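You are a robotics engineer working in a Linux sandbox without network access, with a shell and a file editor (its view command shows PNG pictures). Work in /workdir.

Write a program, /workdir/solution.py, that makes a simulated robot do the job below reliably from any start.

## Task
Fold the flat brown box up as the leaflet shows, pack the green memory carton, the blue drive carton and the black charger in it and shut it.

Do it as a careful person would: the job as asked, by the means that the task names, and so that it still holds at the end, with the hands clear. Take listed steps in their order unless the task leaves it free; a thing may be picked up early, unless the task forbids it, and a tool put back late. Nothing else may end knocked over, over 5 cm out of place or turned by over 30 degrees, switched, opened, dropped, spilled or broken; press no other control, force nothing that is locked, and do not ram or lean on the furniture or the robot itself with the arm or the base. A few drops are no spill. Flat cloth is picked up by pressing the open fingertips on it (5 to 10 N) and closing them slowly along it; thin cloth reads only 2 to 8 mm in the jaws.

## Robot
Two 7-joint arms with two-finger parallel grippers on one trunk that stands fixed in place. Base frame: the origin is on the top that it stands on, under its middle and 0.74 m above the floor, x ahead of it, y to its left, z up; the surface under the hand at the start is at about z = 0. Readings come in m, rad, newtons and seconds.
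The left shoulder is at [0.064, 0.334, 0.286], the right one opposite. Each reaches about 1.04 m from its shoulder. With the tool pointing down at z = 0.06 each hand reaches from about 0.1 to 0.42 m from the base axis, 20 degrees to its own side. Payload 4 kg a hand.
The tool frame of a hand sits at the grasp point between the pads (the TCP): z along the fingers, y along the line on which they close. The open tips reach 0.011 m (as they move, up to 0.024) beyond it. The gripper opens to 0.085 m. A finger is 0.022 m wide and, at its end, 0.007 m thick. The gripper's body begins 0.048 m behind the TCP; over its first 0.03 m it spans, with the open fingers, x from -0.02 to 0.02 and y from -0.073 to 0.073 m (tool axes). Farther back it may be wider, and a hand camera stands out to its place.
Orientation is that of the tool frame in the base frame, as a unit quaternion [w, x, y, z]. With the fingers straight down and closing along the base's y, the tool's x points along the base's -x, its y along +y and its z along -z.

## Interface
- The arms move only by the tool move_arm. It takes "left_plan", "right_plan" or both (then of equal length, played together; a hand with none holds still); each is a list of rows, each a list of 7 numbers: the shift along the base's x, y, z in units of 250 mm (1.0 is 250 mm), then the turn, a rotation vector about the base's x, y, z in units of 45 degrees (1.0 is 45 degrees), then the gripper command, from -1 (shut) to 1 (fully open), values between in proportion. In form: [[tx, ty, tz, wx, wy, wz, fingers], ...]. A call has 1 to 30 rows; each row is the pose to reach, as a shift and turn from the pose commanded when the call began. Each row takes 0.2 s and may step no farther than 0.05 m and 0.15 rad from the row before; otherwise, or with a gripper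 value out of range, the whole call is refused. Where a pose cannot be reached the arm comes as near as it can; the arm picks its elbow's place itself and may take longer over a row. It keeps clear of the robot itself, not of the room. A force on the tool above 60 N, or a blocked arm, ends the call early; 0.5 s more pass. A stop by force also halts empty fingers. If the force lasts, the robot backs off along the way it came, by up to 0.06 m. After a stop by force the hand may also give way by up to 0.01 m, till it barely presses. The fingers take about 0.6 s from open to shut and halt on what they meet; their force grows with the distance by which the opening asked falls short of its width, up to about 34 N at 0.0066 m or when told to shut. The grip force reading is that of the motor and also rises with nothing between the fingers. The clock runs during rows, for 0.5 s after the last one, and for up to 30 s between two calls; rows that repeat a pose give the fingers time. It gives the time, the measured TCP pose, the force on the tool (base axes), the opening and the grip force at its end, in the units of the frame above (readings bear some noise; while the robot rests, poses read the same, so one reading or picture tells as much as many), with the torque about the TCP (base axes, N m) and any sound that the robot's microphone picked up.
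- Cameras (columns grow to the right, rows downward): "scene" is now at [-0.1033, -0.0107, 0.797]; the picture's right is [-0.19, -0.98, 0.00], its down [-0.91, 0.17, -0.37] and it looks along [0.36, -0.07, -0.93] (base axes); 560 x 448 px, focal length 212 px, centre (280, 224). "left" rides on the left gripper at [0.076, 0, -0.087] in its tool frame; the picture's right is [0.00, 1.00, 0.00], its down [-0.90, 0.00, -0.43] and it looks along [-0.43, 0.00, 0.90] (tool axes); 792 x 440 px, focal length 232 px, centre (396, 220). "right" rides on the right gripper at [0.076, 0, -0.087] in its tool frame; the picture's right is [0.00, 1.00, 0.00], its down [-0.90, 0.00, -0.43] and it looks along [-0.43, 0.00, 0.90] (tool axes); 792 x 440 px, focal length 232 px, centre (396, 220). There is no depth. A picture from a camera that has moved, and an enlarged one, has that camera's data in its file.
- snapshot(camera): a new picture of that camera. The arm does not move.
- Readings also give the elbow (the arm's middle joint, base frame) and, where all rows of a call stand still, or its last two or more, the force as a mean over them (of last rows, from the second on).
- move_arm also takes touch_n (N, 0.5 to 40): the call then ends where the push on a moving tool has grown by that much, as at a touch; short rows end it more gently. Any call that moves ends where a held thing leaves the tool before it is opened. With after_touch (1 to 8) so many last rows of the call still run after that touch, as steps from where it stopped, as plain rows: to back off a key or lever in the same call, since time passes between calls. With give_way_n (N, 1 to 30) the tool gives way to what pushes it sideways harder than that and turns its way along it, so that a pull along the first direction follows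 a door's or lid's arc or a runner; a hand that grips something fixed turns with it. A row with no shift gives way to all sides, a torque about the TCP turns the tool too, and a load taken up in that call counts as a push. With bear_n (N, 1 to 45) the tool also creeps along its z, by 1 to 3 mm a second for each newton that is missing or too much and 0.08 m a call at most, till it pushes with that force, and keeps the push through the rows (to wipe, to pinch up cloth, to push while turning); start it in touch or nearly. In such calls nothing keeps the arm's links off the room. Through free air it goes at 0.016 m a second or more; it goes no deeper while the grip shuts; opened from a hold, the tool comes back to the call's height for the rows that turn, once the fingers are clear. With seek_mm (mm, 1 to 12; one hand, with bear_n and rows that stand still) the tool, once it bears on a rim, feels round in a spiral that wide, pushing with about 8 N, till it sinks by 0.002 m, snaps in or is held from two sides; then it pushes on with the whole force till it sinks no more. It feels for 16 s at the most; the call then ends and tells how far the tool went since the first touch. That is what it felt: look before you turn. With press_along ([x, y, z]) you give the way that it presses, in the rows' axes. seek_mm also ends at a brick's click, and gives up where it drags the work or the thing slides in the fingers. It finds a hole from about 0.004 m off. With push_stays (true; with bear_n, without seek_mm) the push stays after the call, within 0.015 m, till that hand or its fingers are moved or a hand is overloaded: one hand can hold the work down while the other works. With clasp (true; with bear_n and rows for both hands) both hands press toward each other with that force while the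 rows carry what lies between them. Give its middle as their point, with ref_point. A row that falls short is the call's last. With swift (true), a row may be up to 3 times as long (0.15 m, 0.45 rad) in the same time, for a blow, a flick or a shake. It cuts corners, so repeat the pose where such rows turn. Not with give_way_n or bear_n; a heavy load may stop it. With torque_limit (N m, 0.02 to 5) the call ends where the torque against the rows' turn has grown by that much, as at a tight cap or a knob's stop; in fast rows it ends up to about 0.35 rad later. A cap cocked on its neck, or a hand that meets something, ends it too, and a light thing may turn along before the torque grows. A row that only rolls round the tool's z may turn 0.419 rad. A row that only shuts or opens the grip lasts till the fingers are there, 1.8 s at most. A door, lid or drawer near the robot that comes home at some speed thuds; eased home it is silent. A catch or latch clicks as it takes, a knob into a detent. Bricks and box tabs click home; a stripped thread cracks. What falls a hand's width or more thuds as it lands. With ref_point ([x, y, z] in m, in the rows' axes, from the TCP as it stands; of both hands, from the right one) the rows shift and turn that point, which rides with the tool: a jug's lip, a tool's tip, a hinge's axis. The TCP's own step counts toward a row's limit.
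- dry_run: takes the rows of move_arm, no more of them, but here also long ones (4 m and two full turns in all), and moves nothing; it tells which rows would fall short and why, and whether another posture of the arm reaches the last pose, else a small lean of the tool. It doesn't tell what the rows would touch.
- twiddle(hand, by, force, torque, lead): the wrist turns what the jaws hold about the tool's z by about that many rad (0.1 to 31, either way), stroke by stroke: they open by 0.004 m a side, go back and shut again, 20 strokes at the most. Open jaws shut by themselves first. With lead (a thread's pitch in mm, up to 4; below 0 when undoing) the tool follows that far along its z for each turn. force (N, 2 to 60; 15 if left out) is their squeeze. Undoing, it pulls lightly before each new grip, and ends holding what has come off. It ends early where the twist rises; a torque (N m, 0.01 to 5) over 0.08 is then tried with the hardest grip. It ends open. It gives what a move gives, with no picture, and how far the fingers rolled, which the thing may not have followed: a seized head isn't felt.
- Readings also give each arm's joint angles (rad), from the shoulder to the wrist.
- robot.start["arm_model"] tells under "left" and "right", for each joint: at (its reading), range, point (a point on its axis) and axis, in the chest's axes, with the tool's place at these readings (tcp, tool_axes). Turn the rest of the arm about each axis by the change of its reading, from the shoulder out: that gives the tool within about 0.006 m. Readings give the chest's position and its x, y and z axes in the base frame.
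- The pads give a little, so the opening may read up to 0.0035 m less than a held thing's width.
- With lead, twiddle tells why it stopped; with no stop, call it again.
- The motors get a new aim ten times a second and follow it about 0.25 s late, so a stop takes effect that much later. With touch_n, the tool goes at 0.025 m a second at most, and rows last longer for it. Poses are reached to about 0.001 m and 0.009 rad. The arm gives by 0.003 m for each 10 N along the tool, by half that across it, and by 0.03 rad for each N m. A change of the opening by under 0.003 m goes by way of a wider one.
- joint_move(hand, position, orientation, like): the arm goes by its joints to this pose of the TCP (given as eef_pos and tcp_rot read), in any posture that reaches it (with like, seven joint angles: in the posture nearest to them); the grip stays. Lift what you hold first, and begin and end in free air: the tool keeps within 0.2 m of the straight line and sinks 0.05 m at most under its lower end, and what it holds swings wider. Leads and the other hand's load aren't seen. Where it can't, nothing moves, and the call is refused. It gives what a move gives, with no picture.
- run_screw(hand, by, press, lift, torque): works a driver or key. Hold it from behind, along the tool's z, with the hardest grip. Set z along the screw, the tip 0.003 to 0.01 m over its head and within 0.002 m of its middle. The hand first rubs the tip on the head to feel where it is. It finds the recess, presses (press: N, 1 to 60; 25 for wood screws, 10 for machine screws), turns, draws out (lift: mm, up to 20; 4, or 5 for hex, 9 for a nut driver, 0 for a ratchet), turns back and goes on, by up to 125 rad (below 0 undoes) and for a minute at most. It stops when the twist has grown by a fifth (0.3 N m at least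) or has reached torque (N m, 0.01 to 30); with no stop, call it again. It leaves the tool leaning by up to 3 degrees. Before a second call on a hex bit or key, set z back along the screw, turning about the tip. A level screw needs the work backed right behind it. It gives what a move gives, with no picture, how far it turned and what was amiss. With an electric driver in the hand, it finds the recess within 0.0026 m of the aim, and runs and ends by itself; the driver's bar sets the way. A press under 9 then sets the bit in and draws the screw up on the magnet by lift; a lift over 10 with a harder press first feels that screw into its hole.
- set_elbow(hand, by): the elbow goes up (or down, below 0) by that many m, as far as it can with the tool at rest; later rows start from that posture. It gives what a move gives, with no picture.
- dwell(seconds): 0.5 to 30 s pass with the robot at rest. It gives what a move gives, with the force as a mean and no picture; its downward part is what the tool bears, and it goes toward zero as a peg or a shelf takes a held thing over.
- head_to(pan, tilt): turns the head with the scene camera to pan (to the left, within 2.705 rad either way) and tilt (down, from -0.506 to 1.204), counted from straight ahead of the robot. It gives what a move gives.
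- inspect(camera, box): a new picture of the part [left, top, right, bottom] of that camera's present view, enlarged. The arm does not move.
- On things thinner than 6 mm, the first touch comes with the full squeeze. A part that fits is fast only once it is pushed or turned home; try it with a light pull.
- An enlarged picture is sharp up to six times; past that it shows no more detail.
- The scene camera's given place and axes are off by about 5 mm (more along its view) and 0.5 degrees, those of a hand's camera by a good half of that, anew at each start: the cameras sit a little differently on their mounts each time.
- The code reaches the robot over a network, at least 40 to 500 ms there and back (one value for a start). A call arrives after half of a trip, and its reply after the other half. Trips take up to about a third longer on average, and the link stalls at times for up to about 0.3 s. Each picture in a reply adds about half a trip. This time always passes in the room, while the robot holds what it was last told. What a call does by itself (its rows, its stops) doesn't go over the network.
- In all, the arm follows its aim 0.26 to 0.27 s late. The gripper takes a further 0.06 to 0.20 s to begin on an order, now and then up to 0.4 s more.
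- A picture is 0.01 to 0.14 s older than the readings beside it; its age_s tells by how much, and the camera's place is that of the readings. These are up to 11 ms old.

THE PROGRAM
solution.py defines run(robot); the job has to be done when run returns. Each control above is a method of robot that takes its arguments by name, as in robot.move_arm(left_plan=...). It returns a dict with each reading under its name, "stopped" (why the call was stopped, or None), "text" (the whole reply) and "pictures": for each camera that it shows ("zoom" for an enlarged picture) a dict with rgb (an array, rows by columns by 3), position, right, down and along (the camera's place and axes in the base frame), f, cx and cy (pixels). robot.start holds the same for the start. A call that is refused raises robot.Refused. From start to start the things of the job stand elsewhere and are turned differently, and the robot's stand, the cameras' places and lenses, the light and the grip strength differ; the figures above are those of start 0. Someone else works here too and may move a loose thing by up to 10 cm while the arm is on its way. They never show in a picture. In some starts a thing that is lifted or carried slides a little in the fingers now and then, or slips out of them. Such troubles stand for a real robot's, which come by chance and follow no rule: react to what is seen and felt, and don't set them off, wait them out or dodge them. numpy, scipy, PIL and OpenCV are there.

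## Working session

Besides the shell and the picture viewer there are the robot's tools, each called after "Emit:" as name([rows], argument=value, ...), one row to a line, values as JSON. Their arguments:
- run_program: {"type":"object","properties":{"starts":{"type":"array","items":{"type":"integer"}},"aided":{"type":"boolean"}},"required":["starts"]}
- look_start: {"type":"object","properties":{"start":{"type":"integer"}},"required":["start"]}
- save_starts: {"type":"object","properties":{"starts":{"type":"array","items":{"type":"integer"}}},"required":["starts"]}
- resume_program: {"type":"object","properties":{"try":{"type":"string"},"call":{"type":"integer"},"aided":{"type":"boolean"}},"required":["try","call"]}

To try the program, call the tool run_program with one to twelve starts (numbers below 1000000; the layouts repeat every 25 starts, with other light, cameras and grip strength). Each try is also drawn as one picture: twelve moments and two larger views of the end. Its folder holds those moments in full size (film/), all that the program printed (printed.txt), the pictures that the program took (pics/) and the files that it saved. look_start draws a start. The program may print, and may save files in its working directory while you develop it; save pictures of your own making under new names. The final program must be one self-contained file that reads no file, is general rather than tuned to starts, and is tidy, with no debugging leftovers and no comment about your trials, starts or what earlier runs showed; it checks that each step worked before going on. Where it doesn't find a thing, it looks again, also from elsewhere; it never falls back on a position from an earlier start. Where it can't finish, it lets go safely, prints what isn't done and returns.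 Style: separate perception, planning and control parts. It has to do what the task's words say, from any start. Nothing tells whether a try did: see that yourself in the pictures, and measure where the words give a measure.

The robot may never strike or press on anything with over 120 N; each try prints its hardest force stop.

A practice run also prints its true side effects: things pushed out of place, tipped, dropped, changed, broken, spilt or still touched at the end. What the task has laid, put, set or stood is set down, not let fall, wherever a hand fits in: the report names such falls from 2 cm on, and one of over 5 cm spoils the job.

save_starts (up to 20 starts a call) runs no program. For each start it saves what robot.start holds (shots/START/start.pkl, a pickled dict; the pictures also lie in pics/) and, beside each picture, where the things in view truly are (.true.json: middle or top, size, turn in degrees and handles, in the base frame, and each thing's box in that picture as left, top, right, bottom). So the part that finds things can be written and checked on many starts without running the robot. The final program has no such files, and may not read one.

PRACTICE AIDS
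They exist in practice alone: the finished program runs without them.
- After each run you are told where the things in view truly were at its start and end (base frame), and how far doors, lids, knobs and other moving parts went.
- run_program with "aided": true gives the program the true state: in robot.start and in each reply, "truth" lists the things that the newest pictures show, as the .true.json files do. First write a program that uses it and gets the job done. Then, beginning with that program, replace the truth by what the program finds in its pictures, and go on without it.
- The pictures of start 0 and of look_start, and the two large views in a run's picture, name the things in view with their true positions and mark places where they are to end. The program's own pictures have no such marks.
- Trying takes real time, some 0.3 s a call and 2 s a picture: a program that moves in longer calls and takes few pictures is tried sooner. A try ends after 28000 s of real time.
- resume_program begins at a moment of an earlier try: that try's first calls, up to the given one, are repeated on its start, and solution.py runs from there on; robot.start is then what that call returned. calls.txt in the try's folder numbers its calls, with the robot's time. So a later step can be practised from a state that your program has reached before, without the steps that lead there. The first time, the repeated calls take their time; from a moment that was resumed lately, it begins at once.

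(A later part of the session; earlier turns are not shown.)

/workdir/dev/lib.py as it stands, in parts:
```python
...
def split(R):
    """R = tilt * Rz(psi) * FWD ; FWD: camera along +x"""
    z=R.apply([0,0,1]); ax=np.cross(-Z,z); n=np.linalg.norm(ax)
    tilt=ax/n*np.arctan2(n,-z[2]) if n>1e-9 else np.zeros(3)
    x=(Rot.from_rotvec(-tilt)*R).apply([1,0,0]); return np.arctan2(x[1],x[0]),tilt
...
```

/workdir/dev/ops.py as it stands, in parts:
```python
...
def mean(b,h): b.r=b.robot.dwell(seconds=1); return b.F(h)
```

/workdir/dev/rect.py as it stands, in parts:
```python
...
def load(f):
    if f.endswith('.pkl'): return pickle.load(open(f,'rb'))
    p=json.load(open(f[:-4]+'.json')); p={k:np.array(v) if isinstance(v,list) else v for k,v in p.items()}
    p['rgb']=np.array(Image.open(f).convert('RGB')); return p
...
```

Emit:
run_program(starts=[225,226,228,230,232,233,236,239,241,243,245,246])

```text
start 225: the program ran to its end; ended at 929 s after 449 calls; force stops 0; side effects: none; picture: runs/070_start225/film.png
truly, at the start (base frame, m): flat brown box middle [0.151, -0.158, 0.002], turned -84.0 degrees; green memory carton middle [0.135, 0.138, 0.009], turned 39.0 degrees; flat brown box inside top [0.153, -0.158, 0.003], turned -84.0 degrees; blue drive carton middle [0.324, 0.077, 0.009], turned -166.0 degrees; black charger middle [0.166, -0.354, 0.012], turned -40.0 degrees; leaflet middle [0.533, -0.133, 0.133], turned -87.0 degrees; hole punch lever middle [0.52, -0.591, 0.058], turned to -0.0 degrees (shut 0.0, open 16.0); hole punch middle [0.53, -0.59, 0.019], turned -82.0 degrees; rubber stamp middle [0.56, -0.45, 0.039], turned -110.0 degrees; flat brown box lid flap middle [0.402, -0.131, 0.002], turned to 0.0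 degrees (shut 90.0, open 0.0); flat brown box left lid wing middle [0.314, -0.026, 0.002], turned to 0.0 degrees (shut 90.0, open 0.0); flat brown box lid middle [0.323, -0.139, 0.002], turned to -0.0 degrees (shut 90.0, open 0.0); flat brown box right lid wing middle [0.338, -0.252, 0.002], turned to 0.0 degrees (shut 90.0, open 0.0); flat brown box left back ear middle [0.226, -0.025, 0.002], turned to 0.0 degrees (shut 90.0, open 0.0); flat brown box back wall middle [0.24, -0.148, 0.002], turned to -0.0 degrees (shut 90.0, open 0.0); flat brown box right back ear middle [0.253, -0.272, 0.002], turned to 0.0 degrees (shut 90.0, open 0.0)
truly, at the end (base frame, m): flat brown box inside top [0.252, 0.117, 0.003], turned 180.0 degrees; flat brown box wall top middle [0.252, 0.183, 0.047], turned to 90.4 degrees (shut 90.0, open 0.0); flat brown box front wall middle [0.252, 0.186, 0.024], turned to 89.3 degrees (shut 90.0, open 0.0); flat brown box inner wall middle [0.252, 0.179, 0.024], turned to 88.7 degrees (shut 90.0, open 0.0); flat brown box lid flap middle [0.252, 0.174, 0.026], turned to 85.7 degrees (shut 90.0, open 0.0); flat brown box left lid wing middle [0.349, 0.114, 0.028], turned to 90.5 degrees (shut 90.0, open 0.0); small screwdriver middle [0.231, 0.439, 0.076], turned -90.0 degrees; flat brown box left side middle [0.354, 0.119, 0.024], turned to 90.2 degrees (shut 90.0, open 0.0); leaflet middle [0.533, -0.133, 0.133], turned -87.0 degrees; flat brown box lid middle [0.252, 0.112, 0.045], turned to 93.9 degrees (shut 90.0, open 0.0); duct tape middle [0.53, 0.31, 0.024], turned -90.0 degrees; screwdriver stand middle [0.23, 0.44, 0.023], turned -90.0 degrees; flat brown box back wall middle [0.252, 0.051, 0.024], turned to 87.2 degrees (shut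 90.0, open 0.0); flat brown box right lid wing middle [0.156, 0.114, 0.028], turned to 90.3 degrees (shut 90.0, open 0.0); flat brown box right side middle [0.151, 0.119, 0.024], turned to 89.5 degrees (shut 90.0, open 0.0); rubber stamp middle [0.56, -0.45, 0.039], turned -110.0 degrees
truly, parts that move: hole punch lever turns from 0 (shut) to 16 (open) degrees: -0 at the start, -0 to -0 on the way, -0 at the end; flat brown box lid flap turns from 90 (shut) to 0 (open) degrees: 0 at the start, 0 to 114.8 on the way, 85.7 at the end; flat brown box left lid wing turns from 90 (shut) to 0 (open) degrees: 0 at the start, 0 to 153.9 on the way, 90.5 at the end; flat brown box lid turns from 90 (shut) to 0 (open) degrees: -0 at the start, -0.2 to 93.9 on the way, 93.9 at the end; flat brown box right lid wing turns from 90 (shut) to 0 (open) degrees: 0 at the start, 0 to 153.4 on the way, 90.3 at the end; flat brown box left back ear turns from 90 (shut) to 0 (open) degrees: 0 at the start, -5.4 to 149.2 on the way, 89.4 at the end; flat brown box back wall turns from 90 (shut) to 0 (open) degrees: -0 at the start, -0.3 to 90.6 on the way, 87.2 at the end; flat brown box right back ear turns from 90 (shut) to 0 (open) degrees: 0 at the start, -5.1 to 150.9 on the way, 89.4 at the end
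The box is folded, packed and shut.

start 226: the program ran to its end; ended at 891 s after 450 calls; force stops 0; side effects: none; picture: runs/070_start226/film.png
truly, at the start (base frame, m): flat brown box middle [0.088, 0.159, 0.002], turned -88.0 degrees; green memory carton middle [0.188, 0.557, 0.009], turned 48.0 degrees; flat brown box inside top [0.089, 0.159, 0.003], turned -88.0 degrees; blue drive carton middle [0.221, 0.392, 0.009], turned -35.0 degrees; black charger middle [0.221, -0.043, 0.012], turned -50.0 degrees; leaflet middle [0.527, 0.172, 0.133], turned -89.0 degrees; flat brown box right lid wing middle [0.268, 0.052, 0.002], turned to 0.0 degrees (shut 90.0, open 0.0); flat brown box lid flap middle [0.34, 0.169, 0.002], turned to 0.0 degrees (shut 90.0, open 0.0); flat brown box lid middle [0.261, 0.166, 0.002], turned to -0.0 degrees (shut 90.0, open 0.0); small screwdriver middle [0.231, 0.739, 0.076], turned -90.0 degrees; flat brown box right back ear middle [0.181, 0.039, 0.002], turned to 0.0 degrees (shut 90.0, open 0.0); duct tape middle [0.53, 0.61, 0.024], turned -90.0 degrees; flat brown box back wall middle [0.177, 0.163, 0.002], turned to -0.0 degrees (shut 90.0, open 0.0); rubber stamp middle [0.56, -0.15, 0.039], turned -110.0 degrees; flat brown box left lid wing middle [0.259, 0.28, 0.002], turned to 0.0 degrees (shut 90.0, open 0.0); flat brown box right side middle [0.092, 0.035, 0.002], turned to 0.0 degrees (shut 90.0, open 0.0)
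truly, at the end (base frame, m): flat brown box inside top [0.254, 0.116, 0.003], turned 180.0 degrees; flat brown box wall top middle [0.254, 0.181, 0.047], turned to 85.7 degrees (shut 90.0, open 0.0); hole punch lever middle [0.52, -0.292, 0.058], turned to -0.0 degrees (shut 0.0, open 16.0); leaflet middle [0.527, 0.172, 0.133], turned -89.0 degrees; flat brown box front wall middle [0.254, 0.184, 0.024], turned to 89.4 degrees (shut 90.0, open 0.0); flat brown box inner wall middle [0.254, 0.177, 0.025], turned to 93.4 degrees (shut 90.0, open 0.0); flat brown box lid flap middle [0.254, 0.173, 0.027], turned to 86.1 degrees (shut 90.0, open 0.0); flat brown box left lid wing middle [0.351, 0.112, 0.029], turned to 90.9 degrees (shut 90.0, open 0.0); flat brown box left side middle [0.356, 0.117, 0.024], turned to 90.0 degrees (shut 90.0, open 0.0); flat brown box lid middle [0.254, 0.11, 0.046], turned to 93.5 degrees (shut 90.0, open 0.0); hole punch middle [0.53, -0.29, 0.019], turned -82.0 degrees; rubber stamp middle [0.56, -0.15, 0.039], turned -110.0 degrees; flat brown box back wall middle [0.254, 0.05, 0.024], turned to 87.2 degrees (shut 90.0, open 0.0); flat brown box right lid wing middle [0.157, 0.114, 0.029], turned to 90.2 degrees (shut 90.0, open 0.0); flat brown box right side middle [0.152, 0.118, 0.024], turned to 89.5 degrees (shut 90.0, open 0.0); duct tape middle [0.53, 0.61, 0.024], turned -90.0 degrees
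truly, parts that move: flat brown box right lid wing turns from 90 (shut) to 0 (open) degrees: 0 at the start, 0 to 153.4 on the way, 90.2 at the end; flat brown box lid flap turns from 90 (shut) to 0 (open) degrees: 0 at the start, 0 to 114.9 on the way, 86.1 at the end; flat brown box lid turns from 90 (shut) to 0 (open) degrees: -0 at the start, -0.3 to 93.5 on the way, 93.5 at the end; flat brown box right back ear turns from 90 (shut) to 0 (open) degrees: 0 at the start, -0.4 to 154.3 on the way, 89.4 at the end; flat brown box back wall turns from 90 (shut) to 0 (open) degrees: -0 at the start, -0.6 to 90.6 on the way, 87.2 at the end; flat brown box left lid wing turns from 90 (shut) to 0 (open) degrees: 0 at the start, 0 to 154.4 on the way, 90.9 at the end; flat brown box right side turns from 90 (shut) to 0 (open) degrees: 0 at the start, 0 to 134.4 on the way, 89.5 at the end; hole punch lever turns from 0 (shut) to 16 (open) degrees: -0 at the start, -0 to -0 on the way, -0 at the end
clear the bench: the black charger does not lie as it did
fold the left lid wing: the left lid wing stands at 1 degrees
The box is folded, packed and shut.

start 228: the program ran to its end; ended at 927 s after 421 calls; force stops 0; side effects: none; picture: runs/070_start228/film.png
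truly, at the start (base frame, m): flat brown box middle [0.271, -0.031, 0.002], turned 80.0 degrees; green memory carton middle [0.016, -0.199, 0.009], turned -125.0 degrees; flat brown box inside top [0.269, -0.03, 0.003], turned 80.0 degrees; blue drive carton middle [0.168, -0.406, 0.009], turned -4.0 degrees; black charger middle [0.204, 0.31, 0.012], turned 174.0 degrees; flat brown box left front ear middle [0.339, -0.169, 0.002], turned to -0.0 degrees (shut 90.0, open 0.0); flat brown box left side middle [0.249, -0.153, 0.002], turned to 0.0 degrees (shut 90.0, open 0.0); flat brown box inner wall middle [0.409, -0.055, 0.002], turned to -0.0 degrees (shut 90.0, open 0.0); flat brown box right front ear middle [0.383, 0.075, 0.002], turned to -0.0 degrees (shut 90.0, open 0.0); flat brown box wall top middle [0.384, -0.051, 0.002], turned to -0.0 degrees (shut 90.0, open 0.0); flat brown box front wall middle [0.359, -0.046, 0.002], turned to -0.0 degrees (shut 90.0, open 0.0); screw rack middle [0.24, -0.605, 0.007], turned 90.0 degrees; flat brown box left back ear middle [0.162, -0.137, 0.002], turned to 0.0 degrees (shut 90.0, open 0.0); flat brown box right side middle [0.293, 0.091, 0.002], turned to 0.0 degrees (shut 90.0, open 0.0); small screwdriver middle [0.12, -0.589, 0.076], turned 90.0 degrees
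truly, at the end (base frame, m): flat brown box middle [0.253, -0.118, 0.002], turned 1.0 degrees; flat brown box inside top [0.253, -0.116, 0.003], turned 1.0 degrees; flat brown box wall top middle [0.254, -0.182, 0.047], turned to 89.6 degrees (shut 90.0, open 0.0); flat brown box front wall middle [0.254, -0.185, 0.024], turned to 89.3 degrees (shut 90.0, open 0.0); flat brown box lid flap middle [0.254, -0.173, 0.027], turned to 86.2 degrees (shut 90.0, open 0.0); flat brown box inner wall middle [0.254, -0.178, 0.025], turned to 89.5 degrees (shut 90.0, open 0.0); flat brown box right lid wing middle [0.35, -0.112, 0.029], turned to 89.6 degrees (shut 90.0, open 0.0); flat brown box right side middle [0.355, -0.116, 0.024], turned to 89.8 degrees (shut 90.0, open 0.0); flat brown box lid middle [0.253, -0.111, 0.046], turned to 93.3 degrees (shut 90.0, open 0.0); flat brown box back wall middle [0.252, -0.05, 0.024], turned to 87.2 degrees (shut 90.0, open 0.0); flat brown box left lid wing middle [0.156, -0.115, 0.029], turned to 90.7 degrees (shut 90.0, open 0.0); flat brown box left side middle [0.151, -0.12, 0.024], turned to 89.5 degrees (shut 90.0, open 0.0); screw rack middle [0.24, -0.605, 0.007], turned 90.0 degrees; small screwdriver middle [0.12, -0.589, 0.076], turned 90.0 degrees; screwdriver stand middle [0.12, -0.59, 0.023], turned 90.0 degrees
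truly, parts that move: flat brown box left front ear turns from 90 (shut) to 0 (open) degrees: -0 at the start, -4 to 149.5 on the way, 89.6 at the end; flat brown box left side turns from 90 (shut) to 0 (open) degrees: 0 at the start, 0 to 136.3 on the way, 89.5 at the end; flat brown box inner wall turns from 90 (shut) to 0 (open) degrees: -0 at the start, -6 to 106.1 on the way, 89.5 at the end; flat brown box right front ear turns from 90 (shut) to 0 (open) degrees: -0 at the start, -6.4 to 145.4 on the way, 89.6 at the end; flat brown box wall top turns from 90 (shut) to 0 (open) degrees: -0 at the start, -0 to 98.9 on the way, 89.6 at the end; flat brown box front wall turns from 90 (shut) to 0 (open) degrees: -0 at the start, -0.1 to 90.9 on the way, 89.3 at the end; flat brown box left back ear turns from 90 (shut) to 0 (open) degrees: 0 at the start, -3.9 to 149.6 on the way, 89.4 at the end; flat brown box right side turns from 90 (shut) to 0 (open) degrees: 0 at the start, 0 to 137.5 on the way, 89.8 at the end
The box is folded, packed and shut.

start 230: the program ran to its end; ended at 890 s after 449 calls; force stops 0; side effects: none; picture: runs/070_start230/film.png
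truly, at the start (base frame, m): flat brown box middle [0.161, -0.072, 0.002], turned -106.0 degrees; green memory carton middle [0.093, 0.216, 0.009], turned -78.0 degrees; flat brown box inside top [0.163, -0.072, 0.003], turned -106.0 degrees; blue drive carton middle [0.215, 0.265, 0.009], turned 70.0 degrees; black charger middle [0.239, -0.31, 0.012], turned 141.0 degrees; leaflet middle [0.534, 0.045, 0.133], turned -87.0 degrees; flat brown box lid flap middle [0.404, -0.143, 0.002], turned to 0.0 degrees (shut 90.0, open 0.0); flat brown box lid middle [0.327, -0.12, 0.002], turned to -0.0 degrees (shut 90.0, open 0.0); flat brown box right lid wing middle [0.298, -0.23, 0.002], turned to 0.0 degrees (shut 90.0, open 0.0); flat brown box left lid wing middle [0.362, -0.012, 0.002], turned to 0.0 degrees (shut 90.0, open 0.0); rubber stamp middle [0.56, -0.35, 0.039], turned -110.0 degrees; flat brown box back wall middle [0.247, -0.097, 0.002], turned to -0.0 degrees (shut 90.0, open 0.0); flat brown box right back ear middle [0.211, -0.216, 0.002], turned to 0.0 degrees (shut 90.0, open 0.0); flat brown box left back ear middle [0.281, 0.022, 0.002], turned to 0.0 degrees (shut 90.0, open 0.0); duct tape middle [0.53, 0.41, 0.024], turned -90.0 degrees; flat brown box left side middle [0.196, 0.047, 0.002], turned to 0.0 degrees (shut 90.0, open 0.0)
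truly, at the end (base frame, m): flat brown box middle [0.258, 0.117, 0.002], turned 178.0 degrees; flat brown box inside top [0.258, 0.116, 0.003], turned 178.0 degrees; flat brown box wall top middle [0.259, 0.181, 0.047], turned to 90.5 degrees (shut 90.0, open 0.0); flat brown box front wall middle [0.259, 0.184, 0.024], turned to 89.3 degrees (shut 90.0, open 0.0); flat brown box inner wall middle [0.259, 0.177, 0.024], turned to 88.6 degrees (shut 90.0, open 0.0); flat brown box lid flap middle [0.259, 0.173, 0.027], turned to 86.0 degrees (shut 90.0, open 0.0); flat brown box left lid wing middle [0.354, 0.11, 0.029], turned to 90.9 degrees (shut 90.0, open 0.0); flat brown box left side middle [0.359, 0.115, 0.024], turned to 90.1 degrees (shut 90.0, open 0.0); flat brown box lid middle [0.257, 0.11, 0.046], turned to 93.5 degrees (shut 90.0, open 0.0); rubber stamp middle [0.56, -0.35, 0.039], turned -110.0 degrees; duct tape middle [0.53, 0.41, 0.024], turned -90.0 degrees; flat brown box back wall middle [0.256, 0.05, 0.024], turned to 87.2 degrees (shut 90.0, open 0.0); leaflet middle [0.534, 0.045, 0.133], turned -87.0 degrees; flat brown box right lid wing middle [0.161, 0.115, 0.029], turned to 90.1 degrees (shut 90.0, open 0.0); hole punch lever middle [0.52, -0.491, 0.058], turned to -0.0 degrees (shut 0.0, open 16.0); flat brown box right side middle [0.156, 0.12, 0.024], turned to 89.5 degrees (shut 90.0, open 0.0)
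truly, parts that move: flat brown box lid flap turns from 90 (shut) to 0 (open) degrees: 0 at the start, 0 to 116.8 on the way, 86 at the end; flat brown box lid turns from 90 (shut) to 0 (open) degrees: -0 at the start, -0.3 to 93.5 on the way, 93.5 at the end; flat brown box right lid wing turns from 90 (shut) to 0 (open) degrees: 0 at the start, 0 to 153.3 on the way, 90.1 at the end; flat brown box left lid wing turns from 90 (shut) to 0 (open) degrees: 0 at the start, 0 to 154.7 on the way, 90.9 at the end; flat brown box back wall turns from 90 (shut) to 0 (open) degrees: -0 at the start, -0.4 to 90.6 on the way, 87.2 at the end; flat brown box right back ear turns from 90 (shut) to 0 (open) degrees: 0 at the start, -3.6 to 152.7 on the way, 89.4 at the end; flat brown box left back ear turns from 90 (shut) to 0 (open) degrees: 0 at the start, -6.1 to 151.4 on the way, 89.4 at the end; flat brown box left side turns from 90 (shut) to 0 (open) degrees: 0 at the start, 0 to 137.4 on the way, 90.1 at the end
The box is folded, packed and shut.

start 232: the program ran to its end; ended at 978 s after 429 calls; force stops 0; side effects: none; picture: runs/070_start232/film.png
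truly, at the start (base frame, m): flat brown box middle [0.209, 0.06, 0.002], turned 96.0 degrees; green memory carton middle [0.183, -0.207, 0.009], turned -156.0 degrees; flat brown box inside top [0.207, 0.06, 0.003], turned 96.0 degrees; blue drive carton middle [0.061, -0.209, 0.009], turned -80.0 degrees; black charger middle [0.19, 0.451, 0.012], turned -146.0 degrees; flat brown box left front ear middle [0.313, -0.053, 0.002], turned to -0.0 degrees (shut 90.0, open 0.0); flat brown box inner wall middle [0.349, 0.075, 0.002], turned to -0.0 degrees (shut 90.0, open 0.0); flat brown box right front ear middle [0.287, 0.193, 0.002], turned to -0.0 degrees (shut 90.0, open 0.0); flat brown box wall top middle [0.324, 0.072, 0.002], turned to -0.0 degrees (shut 90.0, open 0.0); flat brown box front wall middle [0.298, 0.07, 0.002], turned to -0.0 degrees (shut 90.0, open 0.0); flat brown box left side middle [0.222, -0.063, 0.002], turned to 0.0 degrees (shut 90.0, open 0.0); flat brown box right side middle [0.196, 0.184, 0.002], turned to 0.0 degrees (shut 90.0, open 0.0); flat brown box left back ear middle [0.134, -0.072, 0.002], turned to 0.0 degrees (shut 90.0, open 0.0)
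truly, at the end (base frame, m): flat brown box middle [0.255, -0.12, 0.002], turned 1.0 degrees; flat brown box inside top [0.254, -0.118, 0.003], turned 1.0 degrees; flat brown box wall top middle [0.256, -0.183, 0.047], turned to 90.9 degrees (shut 90.0, open 0.0); flat brown box front wall middle [0.256, -0.186, 0.024], turned to 89.3 degrees (shut 90.0, open 0.0); flat brown box lid flap middle [0.255, -0.175, 0.027], turned to 86.0 degrees (shut 90.0, open 0.0); flat brown box inner wall middle [0.255, -0.179, 0.024], turned to 88.2 degrees (shut 90.0, open 0.0); flat brown box right lid wing middle [0.352, -0.114, 0.029], turned to 88.9 degrees (shut 90.0, open 0.0); flat brown box right side middle [0.356, -0.118, 0.024], turned to 90.1 degrees (shut 90.0, open 0.0); flat brown box lid middle [0.254, -0.113, 0.046], turned to 93.5 degrees (shut 90.0, open 0.0); flat brown box back wall middle [0.253, -0.052, 0.024], turned to 87.2 degrees (shut 90.0, open 0.0); flat brown box left lid wing middle [0.158, -0.117, 0.029], turned to 91.1 degrees (shut 90.0, open 0.0); flat brown box left side middle [0.153, -0.121, 0.024], turned to 89.5 degrees (shut 90.0, open 0.0); screw rack middle [0.19, -0.455, 0.007], turned 90.0 degrees; screwdriver stand middle [0.07, -0.44, 0.023], turned 90.0 degrees
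truly, parts that move: flat brown box left front ear turns from 90 (shut) to 0 (open) degrees: -0 at the start, -5.2 to 146.2 on the way, 89.6 at the end; flat brown box inner wall turns from 90 (shut) to 0 (open) degrees: -0 at the start, -6.2 to 106.5 on the way, 88.2 at the end; flat brown box right front ear turns from 90 (shut) to 0 (open) degrees: -0 at the start, -6.1 to 148 on the way, 89.6 at the end; flat brown box wall top turns from 90 (shut) to 0 (open) degrees: -0 at the start, -0 to 99.1 on the way, 90.9 at the end; flat brown box front wall turns from 90 (shut) to 0 (open) degrees: -0 at the start, -0.1 to 91 on the way, 89.3 at the end; flat brown box left side turns from 90 (shut) to 0 (open) degrees: 0 at the start, 0 to 136.9 on the way, 89.5 at the end; flat brown box right side turns from 90 (shut) to 0 (open) degrees: 0 at the start, 0 to 137.4 on the way, 90.1 at the end; flat brown box left back ear turns from 90 (shut) to 0 (open) degrees: 0 at the start, -5.2 to 151.3 on the way, 89.4 at the end
clear the bench: the blue drive carton does not lie as it did
The box is folded, packed and shut.

start 233: the program ran to its end; ended at 1016 s after 465 calls; force stops 0; side effects: none; picture: runs/070_start233/film.png
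truly, at the start (base frame, m): flat brown box middle [0.146, -0.141, 0.002], turned -87.0 degrees; green memory carton middle [0.13, 0.224, 0.009], turned -96.0 degrees; flat brown box inside top [0.148, -0.141, 0.003], turned -87.0 degrees; blue drive carton middle [0.181, 0.129, 0.009], turned 79.0 degrees; black charger middle [0.203, -0.407, 0.012], turned 162.0 degrees; rubber stamp middle [0.56, -0.45, 0.039], turned -110.0 degrees; hole punch lever middle [0.52, -0.592, 0.058], turned to -0.0 degrees (shut 0.0, open 16.0); leaflet middle [0.529, -0.175, 0.133], turned -91.0 degrees; flat brown box left lid wing middle [0.317, -0.019, 0.002], turned to 0.0 degrees (shut 90.0, open 0.0); hole punch middle [0.53, -0.59, 0.019], turned -82.0 degrees; flat brown box lid flap middle [0.399, -0.129, 0.002], turned to 0.0 degrees (shut 90.0, open 0.0); flat brown box lid middle [0.319, -0.133, 0.002], turned to -0.0 degrees (shut 90.0, open 0.0); flat brown box right lid wing middle [0.327, -0.246, 0.002], turned to 0.0 degrees (shut 90.0, open 0.0); flat brown box left back ear middle [0.229, -0.013, 0.002], turned to 0.0 degrees (shut 90.0, open 0.0); flat brown box back wall middle [0.236, -0.137, 0.002], turned to -0.0 degrees (shut 90.0, open 0.0); flat brown box right back ear middle [0.241, -0.261, 0.002], turned to 0.0 degrees (shut 90.0, open 0.0)
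truly, at the end (base frame, m): flat brown box inside top [0.252, 0.12, 0.003], turned -180.0 degrees; flat brown box wall top middle [0.252, 0.185, 0.046], turned to 92.4 degrees (shut 90.0, open 0.0); leaflet middle [0.529, -0.175, 0.133], turned -91.0 degrees; flat brown box front wall middle [0.252, 0.188, 0.024], turned to 89.4 degrees (shut 90.0, open 0.0); flat brown box inner wall middle [0.252, 0.181, 0.024], turned to 86.7 degrees (shut 90.0, open 0.0); flat brown box lid flap middle [0.252, 0.176, 0.022], turned to 83.9 degrees (shut 90.0, open 0.0); flat brown box left side middle [0.354, 0.121, 0.024], turned to 90.0 degrees (shut 90.0, open 0.0); small screwdriver middle [0.231, 0.439, 0.076], turned -90.0 degrees; flat brown box left lid wing middle [0.349, 0.116, 0.026], turned to 91.0 degrees (shut 90.0, open 0.0); flat brown box lid middle [0.252, 0.114, 0.043], turned to 95.6 degrees (shut 90.0, open 0.0); duct tape middle [0.53, 0.31, 0.024], turned -90.0 degrees; screwdriver stand middle [0.23, 0.44, 0.023], turned -90.0 degrees; flat brown box back wall middle [0.252, 0.054, 0.024], turned to 87.4 degrees (shut 90.0, open 0.0); flat brown box right lid wing middle [0.156, 0.116, 0.026], turned to 90.6 degrees (shut 90.0, open 0.0); flat brown box right side middle [0.151, 0.121, 0.024], turned to 89.7 degrees (shut 90.0, open 0.0); rubber stamp middle [0.56, -0.45, 0.039], turned -110.0 degrees
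truly, parts that move: hole punch lever turns from 0 (shut) to 16 (open) degrees: -0 at the start, -0 to -0 on the way, -0 at the end; flat brown box left lid wing turns from 90 (shut) to 0 (open) degrees: 0 at the start, 0 to 154.5 on the way, 91 at the end; flat brown box lid flap turns from 90 (shut) to 0 (open) degrees: 0 at the start, 0 to 113.5 on the way, 83.9 at the end; flat brown box lid turns from 90 (shut) to 0 (open) degrees: -0 at the start, -0.3 to 95.6 on the way, 95.6 at the end; flat brown box right lid wing turns from 90 (shut) to 0 (open) degrees: 0 at the start, -0.1 to 153.7 on the way, 90.6 at the end; flat brown box left back ear turns from 90 (shut) to 0 (open) degrees: 0 at the start, -1.4 to 151.5 on the way, 89.4 at the end; flat brown box back wall turns from 90 (shut) to 0 (open) degrees: -0 at the start, -0.3 to 90.6 on the way, 87.4 at the end; flat brown box right back ear turns from 90 (shut) to 0 (open) degrees: 0 at the start, -5.1 to 146.3 on the way, 89.4 at the end
pack the green memory carton: the fingers did not get a square grip on the green memory carton
The box is folded, packed and shut.

start 236: the program ran to its end; ended at 833 s after 443 calls; force stops 0; side effects: none; picture: runs/070_start236/film.png
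truly, at the start (base frame, m): flat brown box middle [0.129, -0.001, 0.002], turned -89.0 degrees; green memory carton middle [0.195, 0.257, 0.009], turned 5.0 degrees; flat brown box inside top [0.13, -0.001, 0.003], turned -89.0 degrees; blue drive carton middle [0.322, 0.243, 0.009], turned 108.0 degrees; black charger middle [0.229, -0.298, 0.012], turned -104.0 degrees; duct tape middle [0.53, 0.41, 0.024], turned -90.0 degrees; leaflet middle [0.531, -0.038, 0.133], turned -89.0 degrees; flat brown box right lid wing middle [0.306, -0.114, 0.002], turned to 0.0 degrees (shut 90.0, open 0.0); flat brown box lid flap middle [0.382, 0.001, 0.002], turned to 0.0 degrees (shut 90.0, open 0.0); flat brown box lid middle [0.302, 0.0, 0.002], turned to -0.0 degrees (shut 90.0, open 0.0); rubber stamp middle [0.56, -0.35, 0.039], turned -110.0 degrees; flat brown box right back ear middle [0.219, -0.125, 0.002], turned to 0.0 degrees (shut 90.0, open 0.0); flat brown box back wall middle [0.218, -0.001, 0.002], turned to -0.0 degrees (shut 90.0, open 0.0); screwdriver stand middle [0.23, 0.54, 0.023], turned -90.0 degrees; flat brown box left lid wing middle [0.304, 0.114, 0.002], turned to 0.0 degrees (shut 90.0, open 0.0); flat brown box right side middle [0.13, -0.126, 0.002], turned to 0.0 degrees (shut 90.0, open 0.0)
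truly, at the end (base frame, m): flat brown box middle [0.254, 0.122, 0.002], turned 178.0 degrees; flat brown box inside top [0.253, 0.12, 0.003], turned 178.0 degrees; flat brown box wall top middle [0.256, 0.186, 0.047], turned to 89.1 degrees (shut 90.0, open 0.0); flat brown box front wall middle [0.256, 0.189, 0.024], turned to 89.3 degrees (shut 90.0, open 0.0); flat brown box inner wall middle [0.255, 0.182, 0.025], turned to 90.0 degrees (shut 90.0, open 0.0); flat brown box lid flap middle [0.255, 0.177, 0.026], turned to 85.6 degrees (shut 90.0, open 0.0); flat brown box left lid wing middle [0.35, 0.114, 0.028], turned to 90.9 degrees (shut 90.0, open 0.0); flat brown box left side middle [0.355, 0.119, 0.024], turned to 90.3 degrees (shut 90.0, open 0.0); flat brown box lid middle [0.253, 0.115, 0.045], turned to 93.9 degrees (shut 90.0, open 0.0); rubber stamp middle [0.56, -0.35, 0.039], turned -110.0 degrees; duct tape middle [0.53, 0.41, 0.024], turned -90.0 degrees; flat brown box back wall middle [0.251, 0.054, 0.024], turned to 87.2 degrees (shut 90.0, open 0.0); flat brown box right lid wing middle [0.156, 0.121, 0.028], turned to 89.1 degrees (shut 90.0, open 0.0); hole punch lever middle [0.52, -0.492, 0.058], turned to -0.0 degrees (shut 0.0, open 16.0); leaflet middle [0.531, -0.038, 0.133], turned -89.0 degrees; flat brown box right side middle [0.152, 0.125, 0.024], turned to 89.5 degrees (shut 90.0, open 0.0)
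truly, parts that move: flat brown box right lid wing turns from 90 (shut) to 0 (open) degrees: 0 at the start, 0 to 151.6 on the way, 89.1 at the end; flat brown box lid flap turns from 90 (shut) to 0 (open) degrees: 0 at the start, 0 to 112.9 on the way, 85.6 at the end; flat brown box lid turns from 90 (shut) to 0 (open) degrees: -0 at the start, -0.3 to 93.9 on the way, 93.9 at the end; flat brown box right back ear turns from 90 (shut) to 0 (open) degrees: 0 at the start, -9.1 to 151.2 on the way, 89.4 at the end; flat brown box back wall turns from 90 (shut) to 0 (open) degrees: -0 at the start, -0.1 to 90.6 on the way, 87.2 at the end; flat brown box left lid wing turns from 90 (shut) to 0 (open) degrees: 0 at the start, 0 to 154.8 on the way, 90.9 at the end; flat brown box right side turns from 90 (shut) to 0 (open) degrees: 0 at the start, 0 to 138.8 on the way, 89.5 at the end; flat brown box left back ear turns from 90 (shut) to 0 (open) degrees: 0 at the start, -1.6 to 152.3 on the way, 89.4 at the end
clear the bench: the fingers did not get a square grip on the blue drive carton
The box is folded, packed and shut.

start 239: the program ran to its end; ended at 985 s after 424 calls; force stops 0; side effects: none; picture: runs/070_start239/film.png
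truly, at the start (base frame, m): flat brown box middle [0.272, -0.079, 0.002], turned 107.0 degrees; green memory carton middle [0.312, -0.387, 0.009], turned -157.0 degrees; flat brown box inside top [0.271, -0.079, 0.003], turned 107.0 degrees; blue drive carton middle [0.193, -0.363, 0.009], turned -112.0 degrees; black charger middle [0.165, 0.221, 0.012], turned -81.0 degrees; flat brown box inner wall middle [0.407, -0.038, 0.002], turned to -0.0 degrees (shut 90.0, open 0.0); flat brown box wall top middle [0.383, -0.045, 0.002], turned to -0.0 degrees (shut 90.0, open 0.0); flat brown box front wall middle [0.358, -0.053, 0.002], turned to -0.0 degrees (shut 90.0, open 0.0); flat brown box left front ear middle [0.396, -0.171, 0.002], turned to -0.0 degrees (shut 90.0, open 0.0); small screwdriver middle [0.119, -0.589, 0.076], turned 90.0 degrees; screw rack middle [0.24, -0.605, 0.007], turned 90.0 degrees; flat brown box left side middle [0.309, -0.198, 0.002], turned to 0.0 degrees (shut 90.0, open 0.0); flat brown box right front ear middle [0.324, 0.066, 0.002], turned to -0.0 degrees (shut 90.0, open 0.0); flat brown box right side middle [0.236, 0.04, 0.002], turned to 0.0 degrees (shut 90.0, open 0.0); screwdriver stand middle [0.12, -0.59, 0.023], turned 90.0 degrees; flat brown box back wall middle [0.187, -0.105, 0.002], turned to -0.0 degrees (shut 90.0, open 0.0)
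truly, at the end (base frame, m): flat brown box inside top [0.251, -0.121, 0.003], turned 1.0 degrees; flat brown box wall top middle [0.252, -0.186, 0.046], turned to 92.9 degrees (shut 90.0, open 0.0); flat brown box front wall middle [0.252, -0.19, 0.024], turned to 89.4 degrees (shut 90.0, open 0.0); flat brown box inner wall middle [0.252, -0.182, 0.024], turned to 86.2 degrees (shut 90.0, open 0.0); flat brown box lid flap middle [0.251, -0.178, 0.022], turned to 85.3 degrees (shut 90.0, open 0.0); flat brown box right side middle [0.352, -0.121, 0.024], turned to 90.0 degrees (shut 90.0, open 0.0); flat brown box right lid wing middle [0.347, -0.117, 0.026], turned to 91.9 degrees (shut 90.0, open 0.0); flat brown box lid middle [0.25, -0.117, 0.043], turned to 94.5 degrees (shut 90.0, open 0.0); flat brown box back wall middle [0.249, -0.056, 0.024], turned to 88.5 degrees (shut 90.0, open 0.0); flat brown box left lid wing middle [0.154, -0.12, 0.026], turned to 90.6 degrees (shut 90.0, open 0.0); flat brown box left side middle [0.149, -0.124, 0.024], turned to 89.6 degrees (shut 90.0, open 0.0); screw rack middle [0.24, -0.605, 0.007], turned 90.0 degrees; small screwdriver middle [0.119, -0.589, 0.076], turned 90.0 degrees; screwdriver stand middle [0.12, -0.59, 0.023], turned 90.0 degrees
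truly, parts that move: flat brown box inner wall turns from 90 (shut) to 0 (open) degrees: -0 at the start, -6.6 to 109.7 on the way, 86.2 at the end; flat brown box wall top turns from 90 (shut) to 0 (open) degrees: -0 at the start, -0 to 98.3 on the way, 92.9 at the end; flat brown box front wall turns from 90 (shut) to 0 (open) degrees: -0 at the start, -0.1 to 91.4 on the way, 89.4 at the end; flat brown box left front ear turns from 90 (shut) to 0 (open) degrees: -0 at the start, -5.8 to 146.7 on the way, 89.6 at the end; flat brown box left side turns from 90 (shut) to 0 (open) degrees: 0 at the start, 0 to 137.2 on the way, 89.6 at the end; flat brown box right front ear turns from 90 (shut) to 0 (open) degrees: -0 at the start, -6.1 to 148.6 on the way, 89.6 at the end; flat brown box right side turns from 90 (shut) to 0 (open) degrees: 0 at the start, -0.1 to 137.4 on the way, 90 at the end; flat brown box back wall turns from 90 (shut) to 0 (open) degrees: -0 at the start, -0.4 to 90.6 on the way, 88.5 at the end
The box is folded, packed and shut.

start 241: the program ran to its end; ended at 824 s after 444 calls; force stops 0; side effects: none; picture: runs/070_start241/film.png
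truly, at the start (base frame, m): flat brown box middle [0.248, -0.078, 0.002], turned 62.0 degrees; green memory carton middle [0.166, -0.291, 0.009], turned -49.0 degrees; flat brown box inside top [0.247, -0.077, 0.003], turned 62.0 degrees; blue drive carton middle [0.009, -0.194, 0.009], turned -44.0 degrees; black charger middle [0.197, 0.227, 0.012], turned 13.0 degrees; flat brown box right front ear middle [0.387, -0.011, 0.002], turned to -0.0 degrees (shut 90.0, open 0.0); screw rack middle [0.24, -0.605, 0.007], turned 90.0 degrees; flat brown box inner wall middle [0.373, -0.143, 0.002], turned to -0.0 degrees (shut 90.0, open 0.0); flat brown box right side middle [0.306, 0.032, 0.002], turned to 0.0 degrees (shut 90.0, open 0.0); flat brown box wall top middle [0.35, -0.131, 0.002], turned to -0.0 degrees (shut 90.0, open 0.0); small screwdriver middle [0.12, -0.589, 0.076], turned 90.0 degrees; flat brown box front wall middle [0.327, -0.119, 0.002], turned to -0.0 degrees (shut 90.0, open 0.0); flat brown box left front ear middle [0.272, -0.231, 0.002], turned to -0.0 degrees (shut 90.0, open 0.0)
truly, at the end (base frame, m): flat brown box inside top [0.252, -0.12, 0.003], turned 1.0 degrees; flat brown box wall top middle [0.253, -0.185, 0.047], turned to 89.5 degrees (shut 90.0, open 0.0); flat brown box front wall middle [0.253, -0.189, 0.024], turned to 89.3 degrees (shut 90.0, open 0.0); flat brown box inner wall middle [0.253, -0.182, 0.025], turned to 89.6 degrees (shut 90.0, open 0.0); flat brown box lid flap middle [0.253, -0.177, 0.025], turned to 85.4 degrees (shut 90.0, open 0.0); flat brown box right side middle [0.354, -0.121, 0.024], turned to 90.2 degrees (shut 90.0, open 0.0); flat brown box right lid wing middle [0.349, -0.116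, 0.028], turned to 88.7 degrees (shut 90.0, open 0.0); flat brown box lid middle [0.252, -0.115, 0.045], turned to 94.2 degrees (shut 90.0, open 0.0); flat brown box back wall middle [0.251, -0.054, 0.024], turned to 87.3 degrees (shut 90.0, open 0.0); flat brown box left lid wing middle [0.156, -0.118, 0.028], turned to 91.4 degrees (shut 90.0, open 0.0); flat brown box left side middle [0.15, -0.123, 0.024], turned to 89.5 degrees (shut 90.0, open 0.0); screw rack middle [0.24, -0.605, 0.007], turned 90.0 degrees; small screwdriver middle [0.12, -0.589, 0.076], turned 90.0 degrees; screwdriver stand middle [0.12, -0.59, 0.023], turned 90.0 degrees
truly, parts that move: flat brown box right front ear turns from 90 (shut) to 0 (open) degrees: -0 at the start, -4.1 to 146.2 on the way, 89.6 at the end; flat brown box inner wall turns from 90 (shut) to 0 (open) degrees: -0 at the start, -6.5 to 109.7 on the way, 89.6 at the end; flat brown box right side turns from 90 (shut) to 0 (open) degrees: 0 at the start, 0 to 136.4 on the way, 90.2 at the end; flat brown box wall top turns from 90 (shut) to 0 (open) degrees: -0 at the start, -0 to 97.7 on the way, 89.5 at the end; flat brown box front wall turns from 90 (shut) to 0 (open) degrees: -0 at the start, -0.1 to 91.6 on the way, 89.3 at the end; flat brown box left front ear turns from 90 (shut) to 0 (open) degrees: -0 at the start, -3.9 to 148.3 on the way, 89.6 at the end; flat brown box left side turns from 90 (shut) to 0 (open) degrees: 0 at the start, 0 to 136.3 on the way, 89.5 at the end; flat brown box right back ear turns from 90 (shut) to 0 (open) degrees: 0 at the start, -4.1 to 149.6 on the way, 89.4 at the end
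pack the green memory carton: the fingers did not get a square grip on the green memory carton
pack the black charger: a move was stopped: stopped in row 13 (right hand): the held thing left the tool; the commanded pose is now the measured one
The box is folded, packed and shut.

start 243: the program ran to its end; ended at 915 s after 465 calls; force stops 0; side effects: none; picture: runs/070_start243/film.png
truly, at the start (base frame, m): flat brown box middle [0.156, -0.06, 0.002], turned -95.0 degrees; green memory carton middle [0.163, 0.216, 0.009], turned 134.0 degrees; flat brown box inside top [0.157, -0.06, 0.003], turned -95.0 degrees; blue drive carton middle [0.175, 0.363, 0.009], turned 102.0 degrees; black charger middle [0.169, -0.266, 0.012], turned -64.0 degrees; leaflet middle [0.532, -0.069, 0.133], turned -92.0 degrees; flat brown box lid flap middle [0.407, -0.082, 0.002], turned to 0.0 degrees (shut 90.0, open 0.0); flat brown box lid middle [0.328, -0.075, 0.002], turned to -0.0 degrees (shut 90.0, open 0.0); flat brown box right lid wing middle [0.321, -0.189, 0.002], turned to 0.0 degrees (shut 90.0, open 0.0); flat brown box left lid wing middle [0.341, 0.038, 0.002], turned to 0.0 degrees (shut 90.0, open 0.0); duct tape middle [0.53, 0.41, 0.024], turned -90.0 degrees; flat brown box back wall middle [0.244, -0.068, 0.002], turned to -0.0 degrees (shut 90.0, open 0.0); flat brown box left back ear middle [0.254, 0.056, 0.002], turned to 0.0 degrees (shut 90.0, open 0.0); flat brown box right back ear middle [0.233, -0.191, 0.002], turned to 0.0 degrees (shut 90.0, open 0.0); rubber stamp middle [0.56, -0.35, 0.039], turned -110.0 degrees; flat brown box left side middle [0.166, 0.064, 0.002], turned to 0.0 degrees (shut 90.0, open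 0.0)
truly, at the end (base frame, m): flat brown box middle [0.251, 0.122, 0.002], turned -180.0 degrees; flat brown box inside top [0.251, 0.12, 0.003], turned -180.0 degrees; flat brown box wall top middle [0.251, 0.185, 0.047], turned to 89.7 degrees (shut 90.0, open 0.0); flat brown box front wall middle [0.251, 0.189, 0.024], turned to 89.3 degrees (shut 90.0, open 0.0); flat brown box lid flap middle [0.251, 0.177, 0.027], turned to 86.3 degrees (shut 90.0, open 0.0); flat brown box inner wall middle [0.251, 0.181, 0.025], turned to 89.4 degrees (shut 90.0, open 0.0); flat brown box left lid wing middle [0.348, 0.118, 0.029], turned to 91.0 degrees (shut 90.0, open 0.0); flat brown box left side middle [0.353, 0.122, 0.024], turned to 90.0 degrees (shut 90.0, open 0.0); flat brown box lid middle [0.252, 0.115, 0.046], turned to 93.3 degrees (shut 90.0, open 0.0); rubber stamp middle [0.56, -0.35, 0.039], turned -110.0 degrees; duct tape middle [0.53, 0.41, 0.024], turned -90.0 degrees; leaflet middle [0.532, -0.069, 0.133], turned -92.0 degrees; flat brown box back wall middle [0.252, 0.054, 0.024], turned to 87.2 degrees (shut 90.0, open 0.0); flat brown box right lid wing middle [0.155, 0.117, 0.029], turned to 90.4 degrees (shut 90.0, open 0.0); hole punch lever middle [0.52, -0.492, 0.058], turned to -0.0 degrees (shut 0.0, open 16.0); flat brown box right side middle [0.15, 0.121, 0.024], turned to 89.5 degrees (shut 90.0, open 0.0)
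truly, parts that move: flat brown box lid flap turns from 90 (shut) to 0 (open) degrees: 0 at the start, 0 to 115.5 on the way, 86.3 at the end; flat brown box lid turns from 90 (shut) to 0 (open) degrees: -0 at the start, -0.2 to 93.3 on the way, 93.3 at the end; flat brown box right lid wing turns from 90 (shut) to 0 (open) degrees: 0 at the start, 0 to 153.7 on the way, 90.4 at the end; flat brown box left lid wing turns from 90 (shut) to 0 (open) degrees: 0 at the start, 0 to 154.9 on the way, 91 at the end; flat brown box back wall turns from 90 (shut) to 0 (open) degrees: -0 at the start, -0.3 to 90.6 on the way, 87.2 at the end; flat brown box left back ear turns from 90 (shut) to 0 (open) degrees: 0 at the start, -3.2 to 151.5 on the way, 89.4 at the end; flat brown box right back ear turns from 90 (shut) to 0 (open) degrees: 0 at the start, -4 to 149.2 on the way, 89.4 at the end; flat brown box left side turns from 90 (shut) to 0 (open) degrees: 0 at the start, 0 to 136 on the way, 90 at the end
pack the black charger: the black charger does not lie as it did
pack the black charger: the black charger does not lie as it did
The box is folded, packed and shut.

start 245: the program ran to its end; ended at 1007 s after 437 calls; force stops 0; side effects: none; picture: runs/070_start245/film.png
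truly, at the start (base frame, m): flat brown box middle [0.142, 0.035, 0.002], turned -89.0 degrees; green memory carton middle [0.276, 0.434, 0.009], turned 126.0 degrees; flat brown box inside top [0.144, 0.035, 0.003], turned -89.0 degrees; blue drive carton middle [0.285, 0.317, 0.009], turned 18.0 degrees; black charger middle [0.027, -0.154, 0.012], turned -66.0 degrees; duct tape middle [0.53, 0.51, 0.024], turned -90.0 degrees; leaflet middle [0.533, 0.099, 0.133], turned -92.0 degrees; flat brown box lid flap middle [0.395, 0.039, 0.002], turned to 0.0 degrees (shut 90.0, open 0.0); flat brown box lid middle [0.316, 0.038, 0.002], turned to -0.0 degrees (shut 90.0, open 0.0); flat brown box right lid wing middle [0.32, -0.076, 0.002], turned to 0.0 degrees (shut 90.0, open 0.0); flat brown box left lid wing middle [0.317, 0.151, 0.002], turned to 0.0 degrees (shut 90.0, open 0.0); flat brown box back wall middle [0.232, 0.036, 0.002], turned to -0.0 degrees (shut 90.0, open 0.0); screwdriver stand middle [0.23, 0.64, 0.023], turned -90.0 degrees; flat brown box right back ear middle [0.233, -0.088, 0.002], turned to 0.0 degrees (shut 90.0, open 0.0); flat brown box left back ear middle [0.229, 0.16, 0.002], turned to 0.0 degrees (shut 90.0, open 0.0); leaflet middle [0.499, 0.93, 0.133], turned -90.0 degrees
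truly, at the end (base frame, m): flat brown box inside top [0.255, 0.116, 0.003], turned 180.0 degrees; flat brown box wall top middle [0.255, 0.181, 0.046], turned to 91.3 degrees (shut 90.0, open 0.0); flat brown box front wall middle [0.255, 0.184, 0.024], turned to 89.4 degrees (shut 90.0, open 0.0); flat brown box inner wall middle [0.255, 0.177, 0.024], turned to 87.8 degrees (shut 90.0, open 0.0); flat brown box lid flap middle [0.255, 0.173, 0.022], turned to 85.2 degrees (shut 90.0, open 0.0); flat brown box left side middle [0.356, 0.117, 0.024], turned to 90.1 degrees (shut 90.0, open 0.0); flat brown box left lid wing middle [0.352, 0.113, 0.026], turned to 87.7 degrees (shut 90.0, open 0.0); hole punch lever middle [0.52, -0.392, 0.058], turned to -0.0 degrees (shut 0.0, open 16.0); flat brown box lid middle [0.255, 0.111, 0.043], turned to 94.6 degrees (shut 90.0, open 0.0); leaflet middle [0.534, 0.099, 0.133], turned -92.0 degrees; rubber stamp middle [0.56, -0.25, 0.039], turned -110.0 degrees; hole punch middle [0.53, -0.39, 0.019], turned -82.0 degrees; flat brown box back wall middle [0.254, 0.05, 0.024], turned to 88.3 degrees (shut 90.0, open 0.0); flat brown box right lid wing middle [0.158, 0.113, 0.026], turned to 89.8 degrees (shut 90.0, open 0.0); flat brown box right side middle [0.153, 0.117, 0.024], turned to 89.6 degrees (shut 90.0, open 0.0); duct tape middle [0.53, 0.51, 0.024], turned -90.0 degrees
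truly, parts that move: flat brown box lid flap turns from 90 (shut) to 0 (open) degrees: 0 at the start, 0 to 115.7 on the way, 85.2 at the end; flat brown box lid turns from 90 (shut) to 0 (open) degrees: -0 at the start, -0.2 to 94.6 on the way, 94.6 at the end; flat brown box right lid wing turns from 90 (shut) to 0 (open) degrees: 0 at the start, 0 to 152.2 on the way, 89.8 at the end; flat brown box left lid wing turns from 90 (shut) to 0 (open) degrees: 0 at the start, 0 to 145.7 on the way, 87.7 at the end; flat brown box back wall turns from 90 (shut) to 0 (open) degrees: -0 at the start, -0.5 to 90.6 on the way, 88.3 at the end; flat brown box right back ear turns from 90 (shut) to 0 (open) degrees: 0 at the start, -7 to 152.8 on the way, 89.4 at the end; flat brown box left back ear turns from 90 (shut) to 0 (open) degrees: 0 at the start, -0.2 to 149.5 on the way, 89.5 at the end; hole punch lever turns from 0 (shut) to 16 (open) degrees: -0 at the start, -0 to -0 on the way, -0 at the end
pack the green memory carton: the fingers did not get a square grip on the green memory carton
The box is folded, packed and shut.

start 246: the program ran to its end; ended at 912 s after 429 calls; force stops 0; side effects: none; picture: runs/070_start246/film.png
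truly, at the start (base frame, m): flat brown box middle [0.226, -0.075, 0.002], turned 86.0 degrees; green memory carton middle [0.286, -0.289, 0.009], turned 174.0 degrees; flat brown box inside top [0.224, -0.075, 0.003], turned 86.0 degrees; blue drive carton middle [0.186, -0.314, 0.009], turned 177.0 degrees; black charger middle [0.243, 0.182, 0.012], turned -90.0 degrees; flat brown box inner wall middle [0.366, -0.085, 0.002], turned to 0.0 degrees (shut 90.0, open 0.0); flat brown box wall top middle [0.341, -0.083, 0.002], turned to -0.0 degrees (shut 90.0, open 0.0); flat brown box front wall middle [0.315, -0.081, 0.002], turned to -0.0 degrees (shut 90.0, open 0.0); flat brown box right front ear middle [0.326, 0.042, 0.002], turned to -0.0 degrees (shut 90.0, open 0.0); flat brown box right side middle [0.235, 0.049, 0.002], turned to 0.0 degrees (shut 90.0, open 0.0); flat brown box left front ear middle [0.309, -0.205, 0.002], turned to -0.0 degrees (shut 90.0, open 0.0); bracket screw middle [0.24, -0.557, 0.014], turned 90.0 degrees; bracket screw middle [0.24, -0.589, 0.014], turned 90.0 degrees; bracket screw middle [0.24, -0.621, 0.014], turned 90.0 degrees; screw rack middle [0.24, -0.605, 0.007], turned 90.0 degrees; bracket screw middle [0.24, -0.653, 0.014], turned 90.0 degrees
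truly, at the end (base frame, m): flat brown box middle [0.251, -0.127, 0.002], turned 0.0 degrees; flat brown box inside top [0.251, -0.125, 0.003], turned 0.0 degrees; flat brown box wall top middle [0.251, -0.19, 0.047], turned to 88.5 degrees (shut 90.0, open 0.0); flat brown box front wall middle [0.251, -0.194, 0.024], turned to 89.3 degrees (shut 90.0, open 0.0); flat brown box inner wall middle [0.251, -0.187, 0.025], turned to 90.6 degrees (shut 90.0, open 0.0); flat brown box lid flap middle [0.251, -0.183, 0.022], turned to 86.5 degrees (shut 90.0, open 0.0); flat brown box right side middle [0.352, -0.126, 0.024], turned to 90.0 degrees (shut 90.0, open 0.0); flat brown box right lid wing middle [0.347, -0.123, 0.026], turned to 92.7 degrees (shut 90.0, open 0.0); flat brown box lid middle [0.251, -0.121, 0.043], turned to 93.5 degrees (shut 90.0, open 0.0); flat brown box back wall middle [0.25, -0.06, 0.024], turned to 89.6 degrees (shut 90.0, open 0.0); flat brown box left lid wing middle [0.155, -0.124, 0.026], turned to 92.7 degrees (shut 90.0, open 0.0); flat brown box left side middle [0.149, -0.128, 0.024], turned to 89.5 degrees (shut 90.0, open 0.0); screw rack middle [0.24, -0.605, 0.007], turned 90.0 degrees; small screwdriver middle [0.12, -0.589, 0.076], turned 90.0 degrees; screwdriver stand middle [0.12, -0.59, 0.023], turned 90.0 degrees
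truly, parts that move: flat brown box inner wall turns from 90 (shut) to 0 (open) degrees: 0 at the start, -7 to 107.7 on the way, 90.6 at the end; flat brown box wall top turns from 90 (shut) to 0 (open) degrees: -0 at the start, -0 to 97.6 on the way, 88.5 at the end; flat brown box front wall turns from 90 (shut) to 0 (open) degrees: -0 at the start, -0.1 to 92.1 on the way, 89.3 at the end; flat brown box right front ear turns from 90 (shut) to 0 (open) degrees: -0 at the start, -3.7 to 147.9 on the way, 89.6 at the end; flat brown box right side turns from 90 (shut) to 0 (open) degrees: 0 at the start, 0 to 136.2 on the way, 90 at the end; flat brown box left front ear turns from 90 (shut) to 0 (open) degrees: -0 at the start, -0 to 146.7 on the way, 89.6 at the end; flat brown box left side turns from 90 (shut) to 0 (open) degrees: 0 at the start, -0.1 to 133 on the way, 89.5 at the end; flat brown box left back ear turns from 90 (shut) to 0 (open) degrees: 0 at the start, -0.1 to 150.1 on the way, 89.5 at the end
The box is folded, packed and shut.
```

```bash
cd /workdir; cat > dev/ends.py <<'E'
import cv2,numpy as np,glob,sys,json,re
tiles=[]
for d in sorted(glob.glob('/workdir/runs/%s*'%sys.argv[1])):
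    z=sorted(glob.glob(d+'/pics/*_zoom.png'),key=lambda f:int(f.split('/')[-1].split('_')[0]))
    pair=[]
    for f in (z[-3],z[-1]):
        im=cv2.imread(f); c=json.load(open(f[:-4]+'.json'))
        s=1 if int(d.split('start')[1])%25 in (0,1,5,8,11,18,20) else -1
        def px(p):
            q=np.array(p)-c['position']; return np.array([c['cx']+c['f']*(q@c['right'])/(q@c['along']),c['cy']+c['f']*(q@c['down'])/(q@c['along'])])
        m=px([0.25,s*0.11,0.02]); r=np.linalg.norm(px([0.25,s*0.11+0.13,0.02])-m)
        t=cv2.resize(cv2.getRectSubPix(im,(int(2*r),int(2*r)),tuple(map(float,m))),(240,240),interpolation=cv2.INTER_CUBIC)
        t=np.clip(t.astype(float)*110/t.mean(),0,255).astype(np.uint8)
        cv2.putText(t,d.split('start')[1],(3,15),0,0.5,(0,255,255),1); pair.append(t)
    tiles.append(np.hstack(pair))
while len(tiles)%3: tiles.append(tiles[0]*0)
cv2.imwrite('/tmp/v.png',np.vstack([np.hstack(tiles[i:i+3]) for i in range(0,len(tiles),3)]))
E
cat runs/070_start225/pics/005_zoom.json | head -c 600; python3 dev/ends.py 070
```

```text
{"position": [-0.0989, 0.0, 0.7997], "right": [-0.0002, -1.0, 0.0], "down": [-0.9128, 0.0002, -0.4085], "along": [0.4085, -0.0001, -0.9128], "f": 573.5, "cx": 282.0, "cy": 184.3, "age_s": 0.043}
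```

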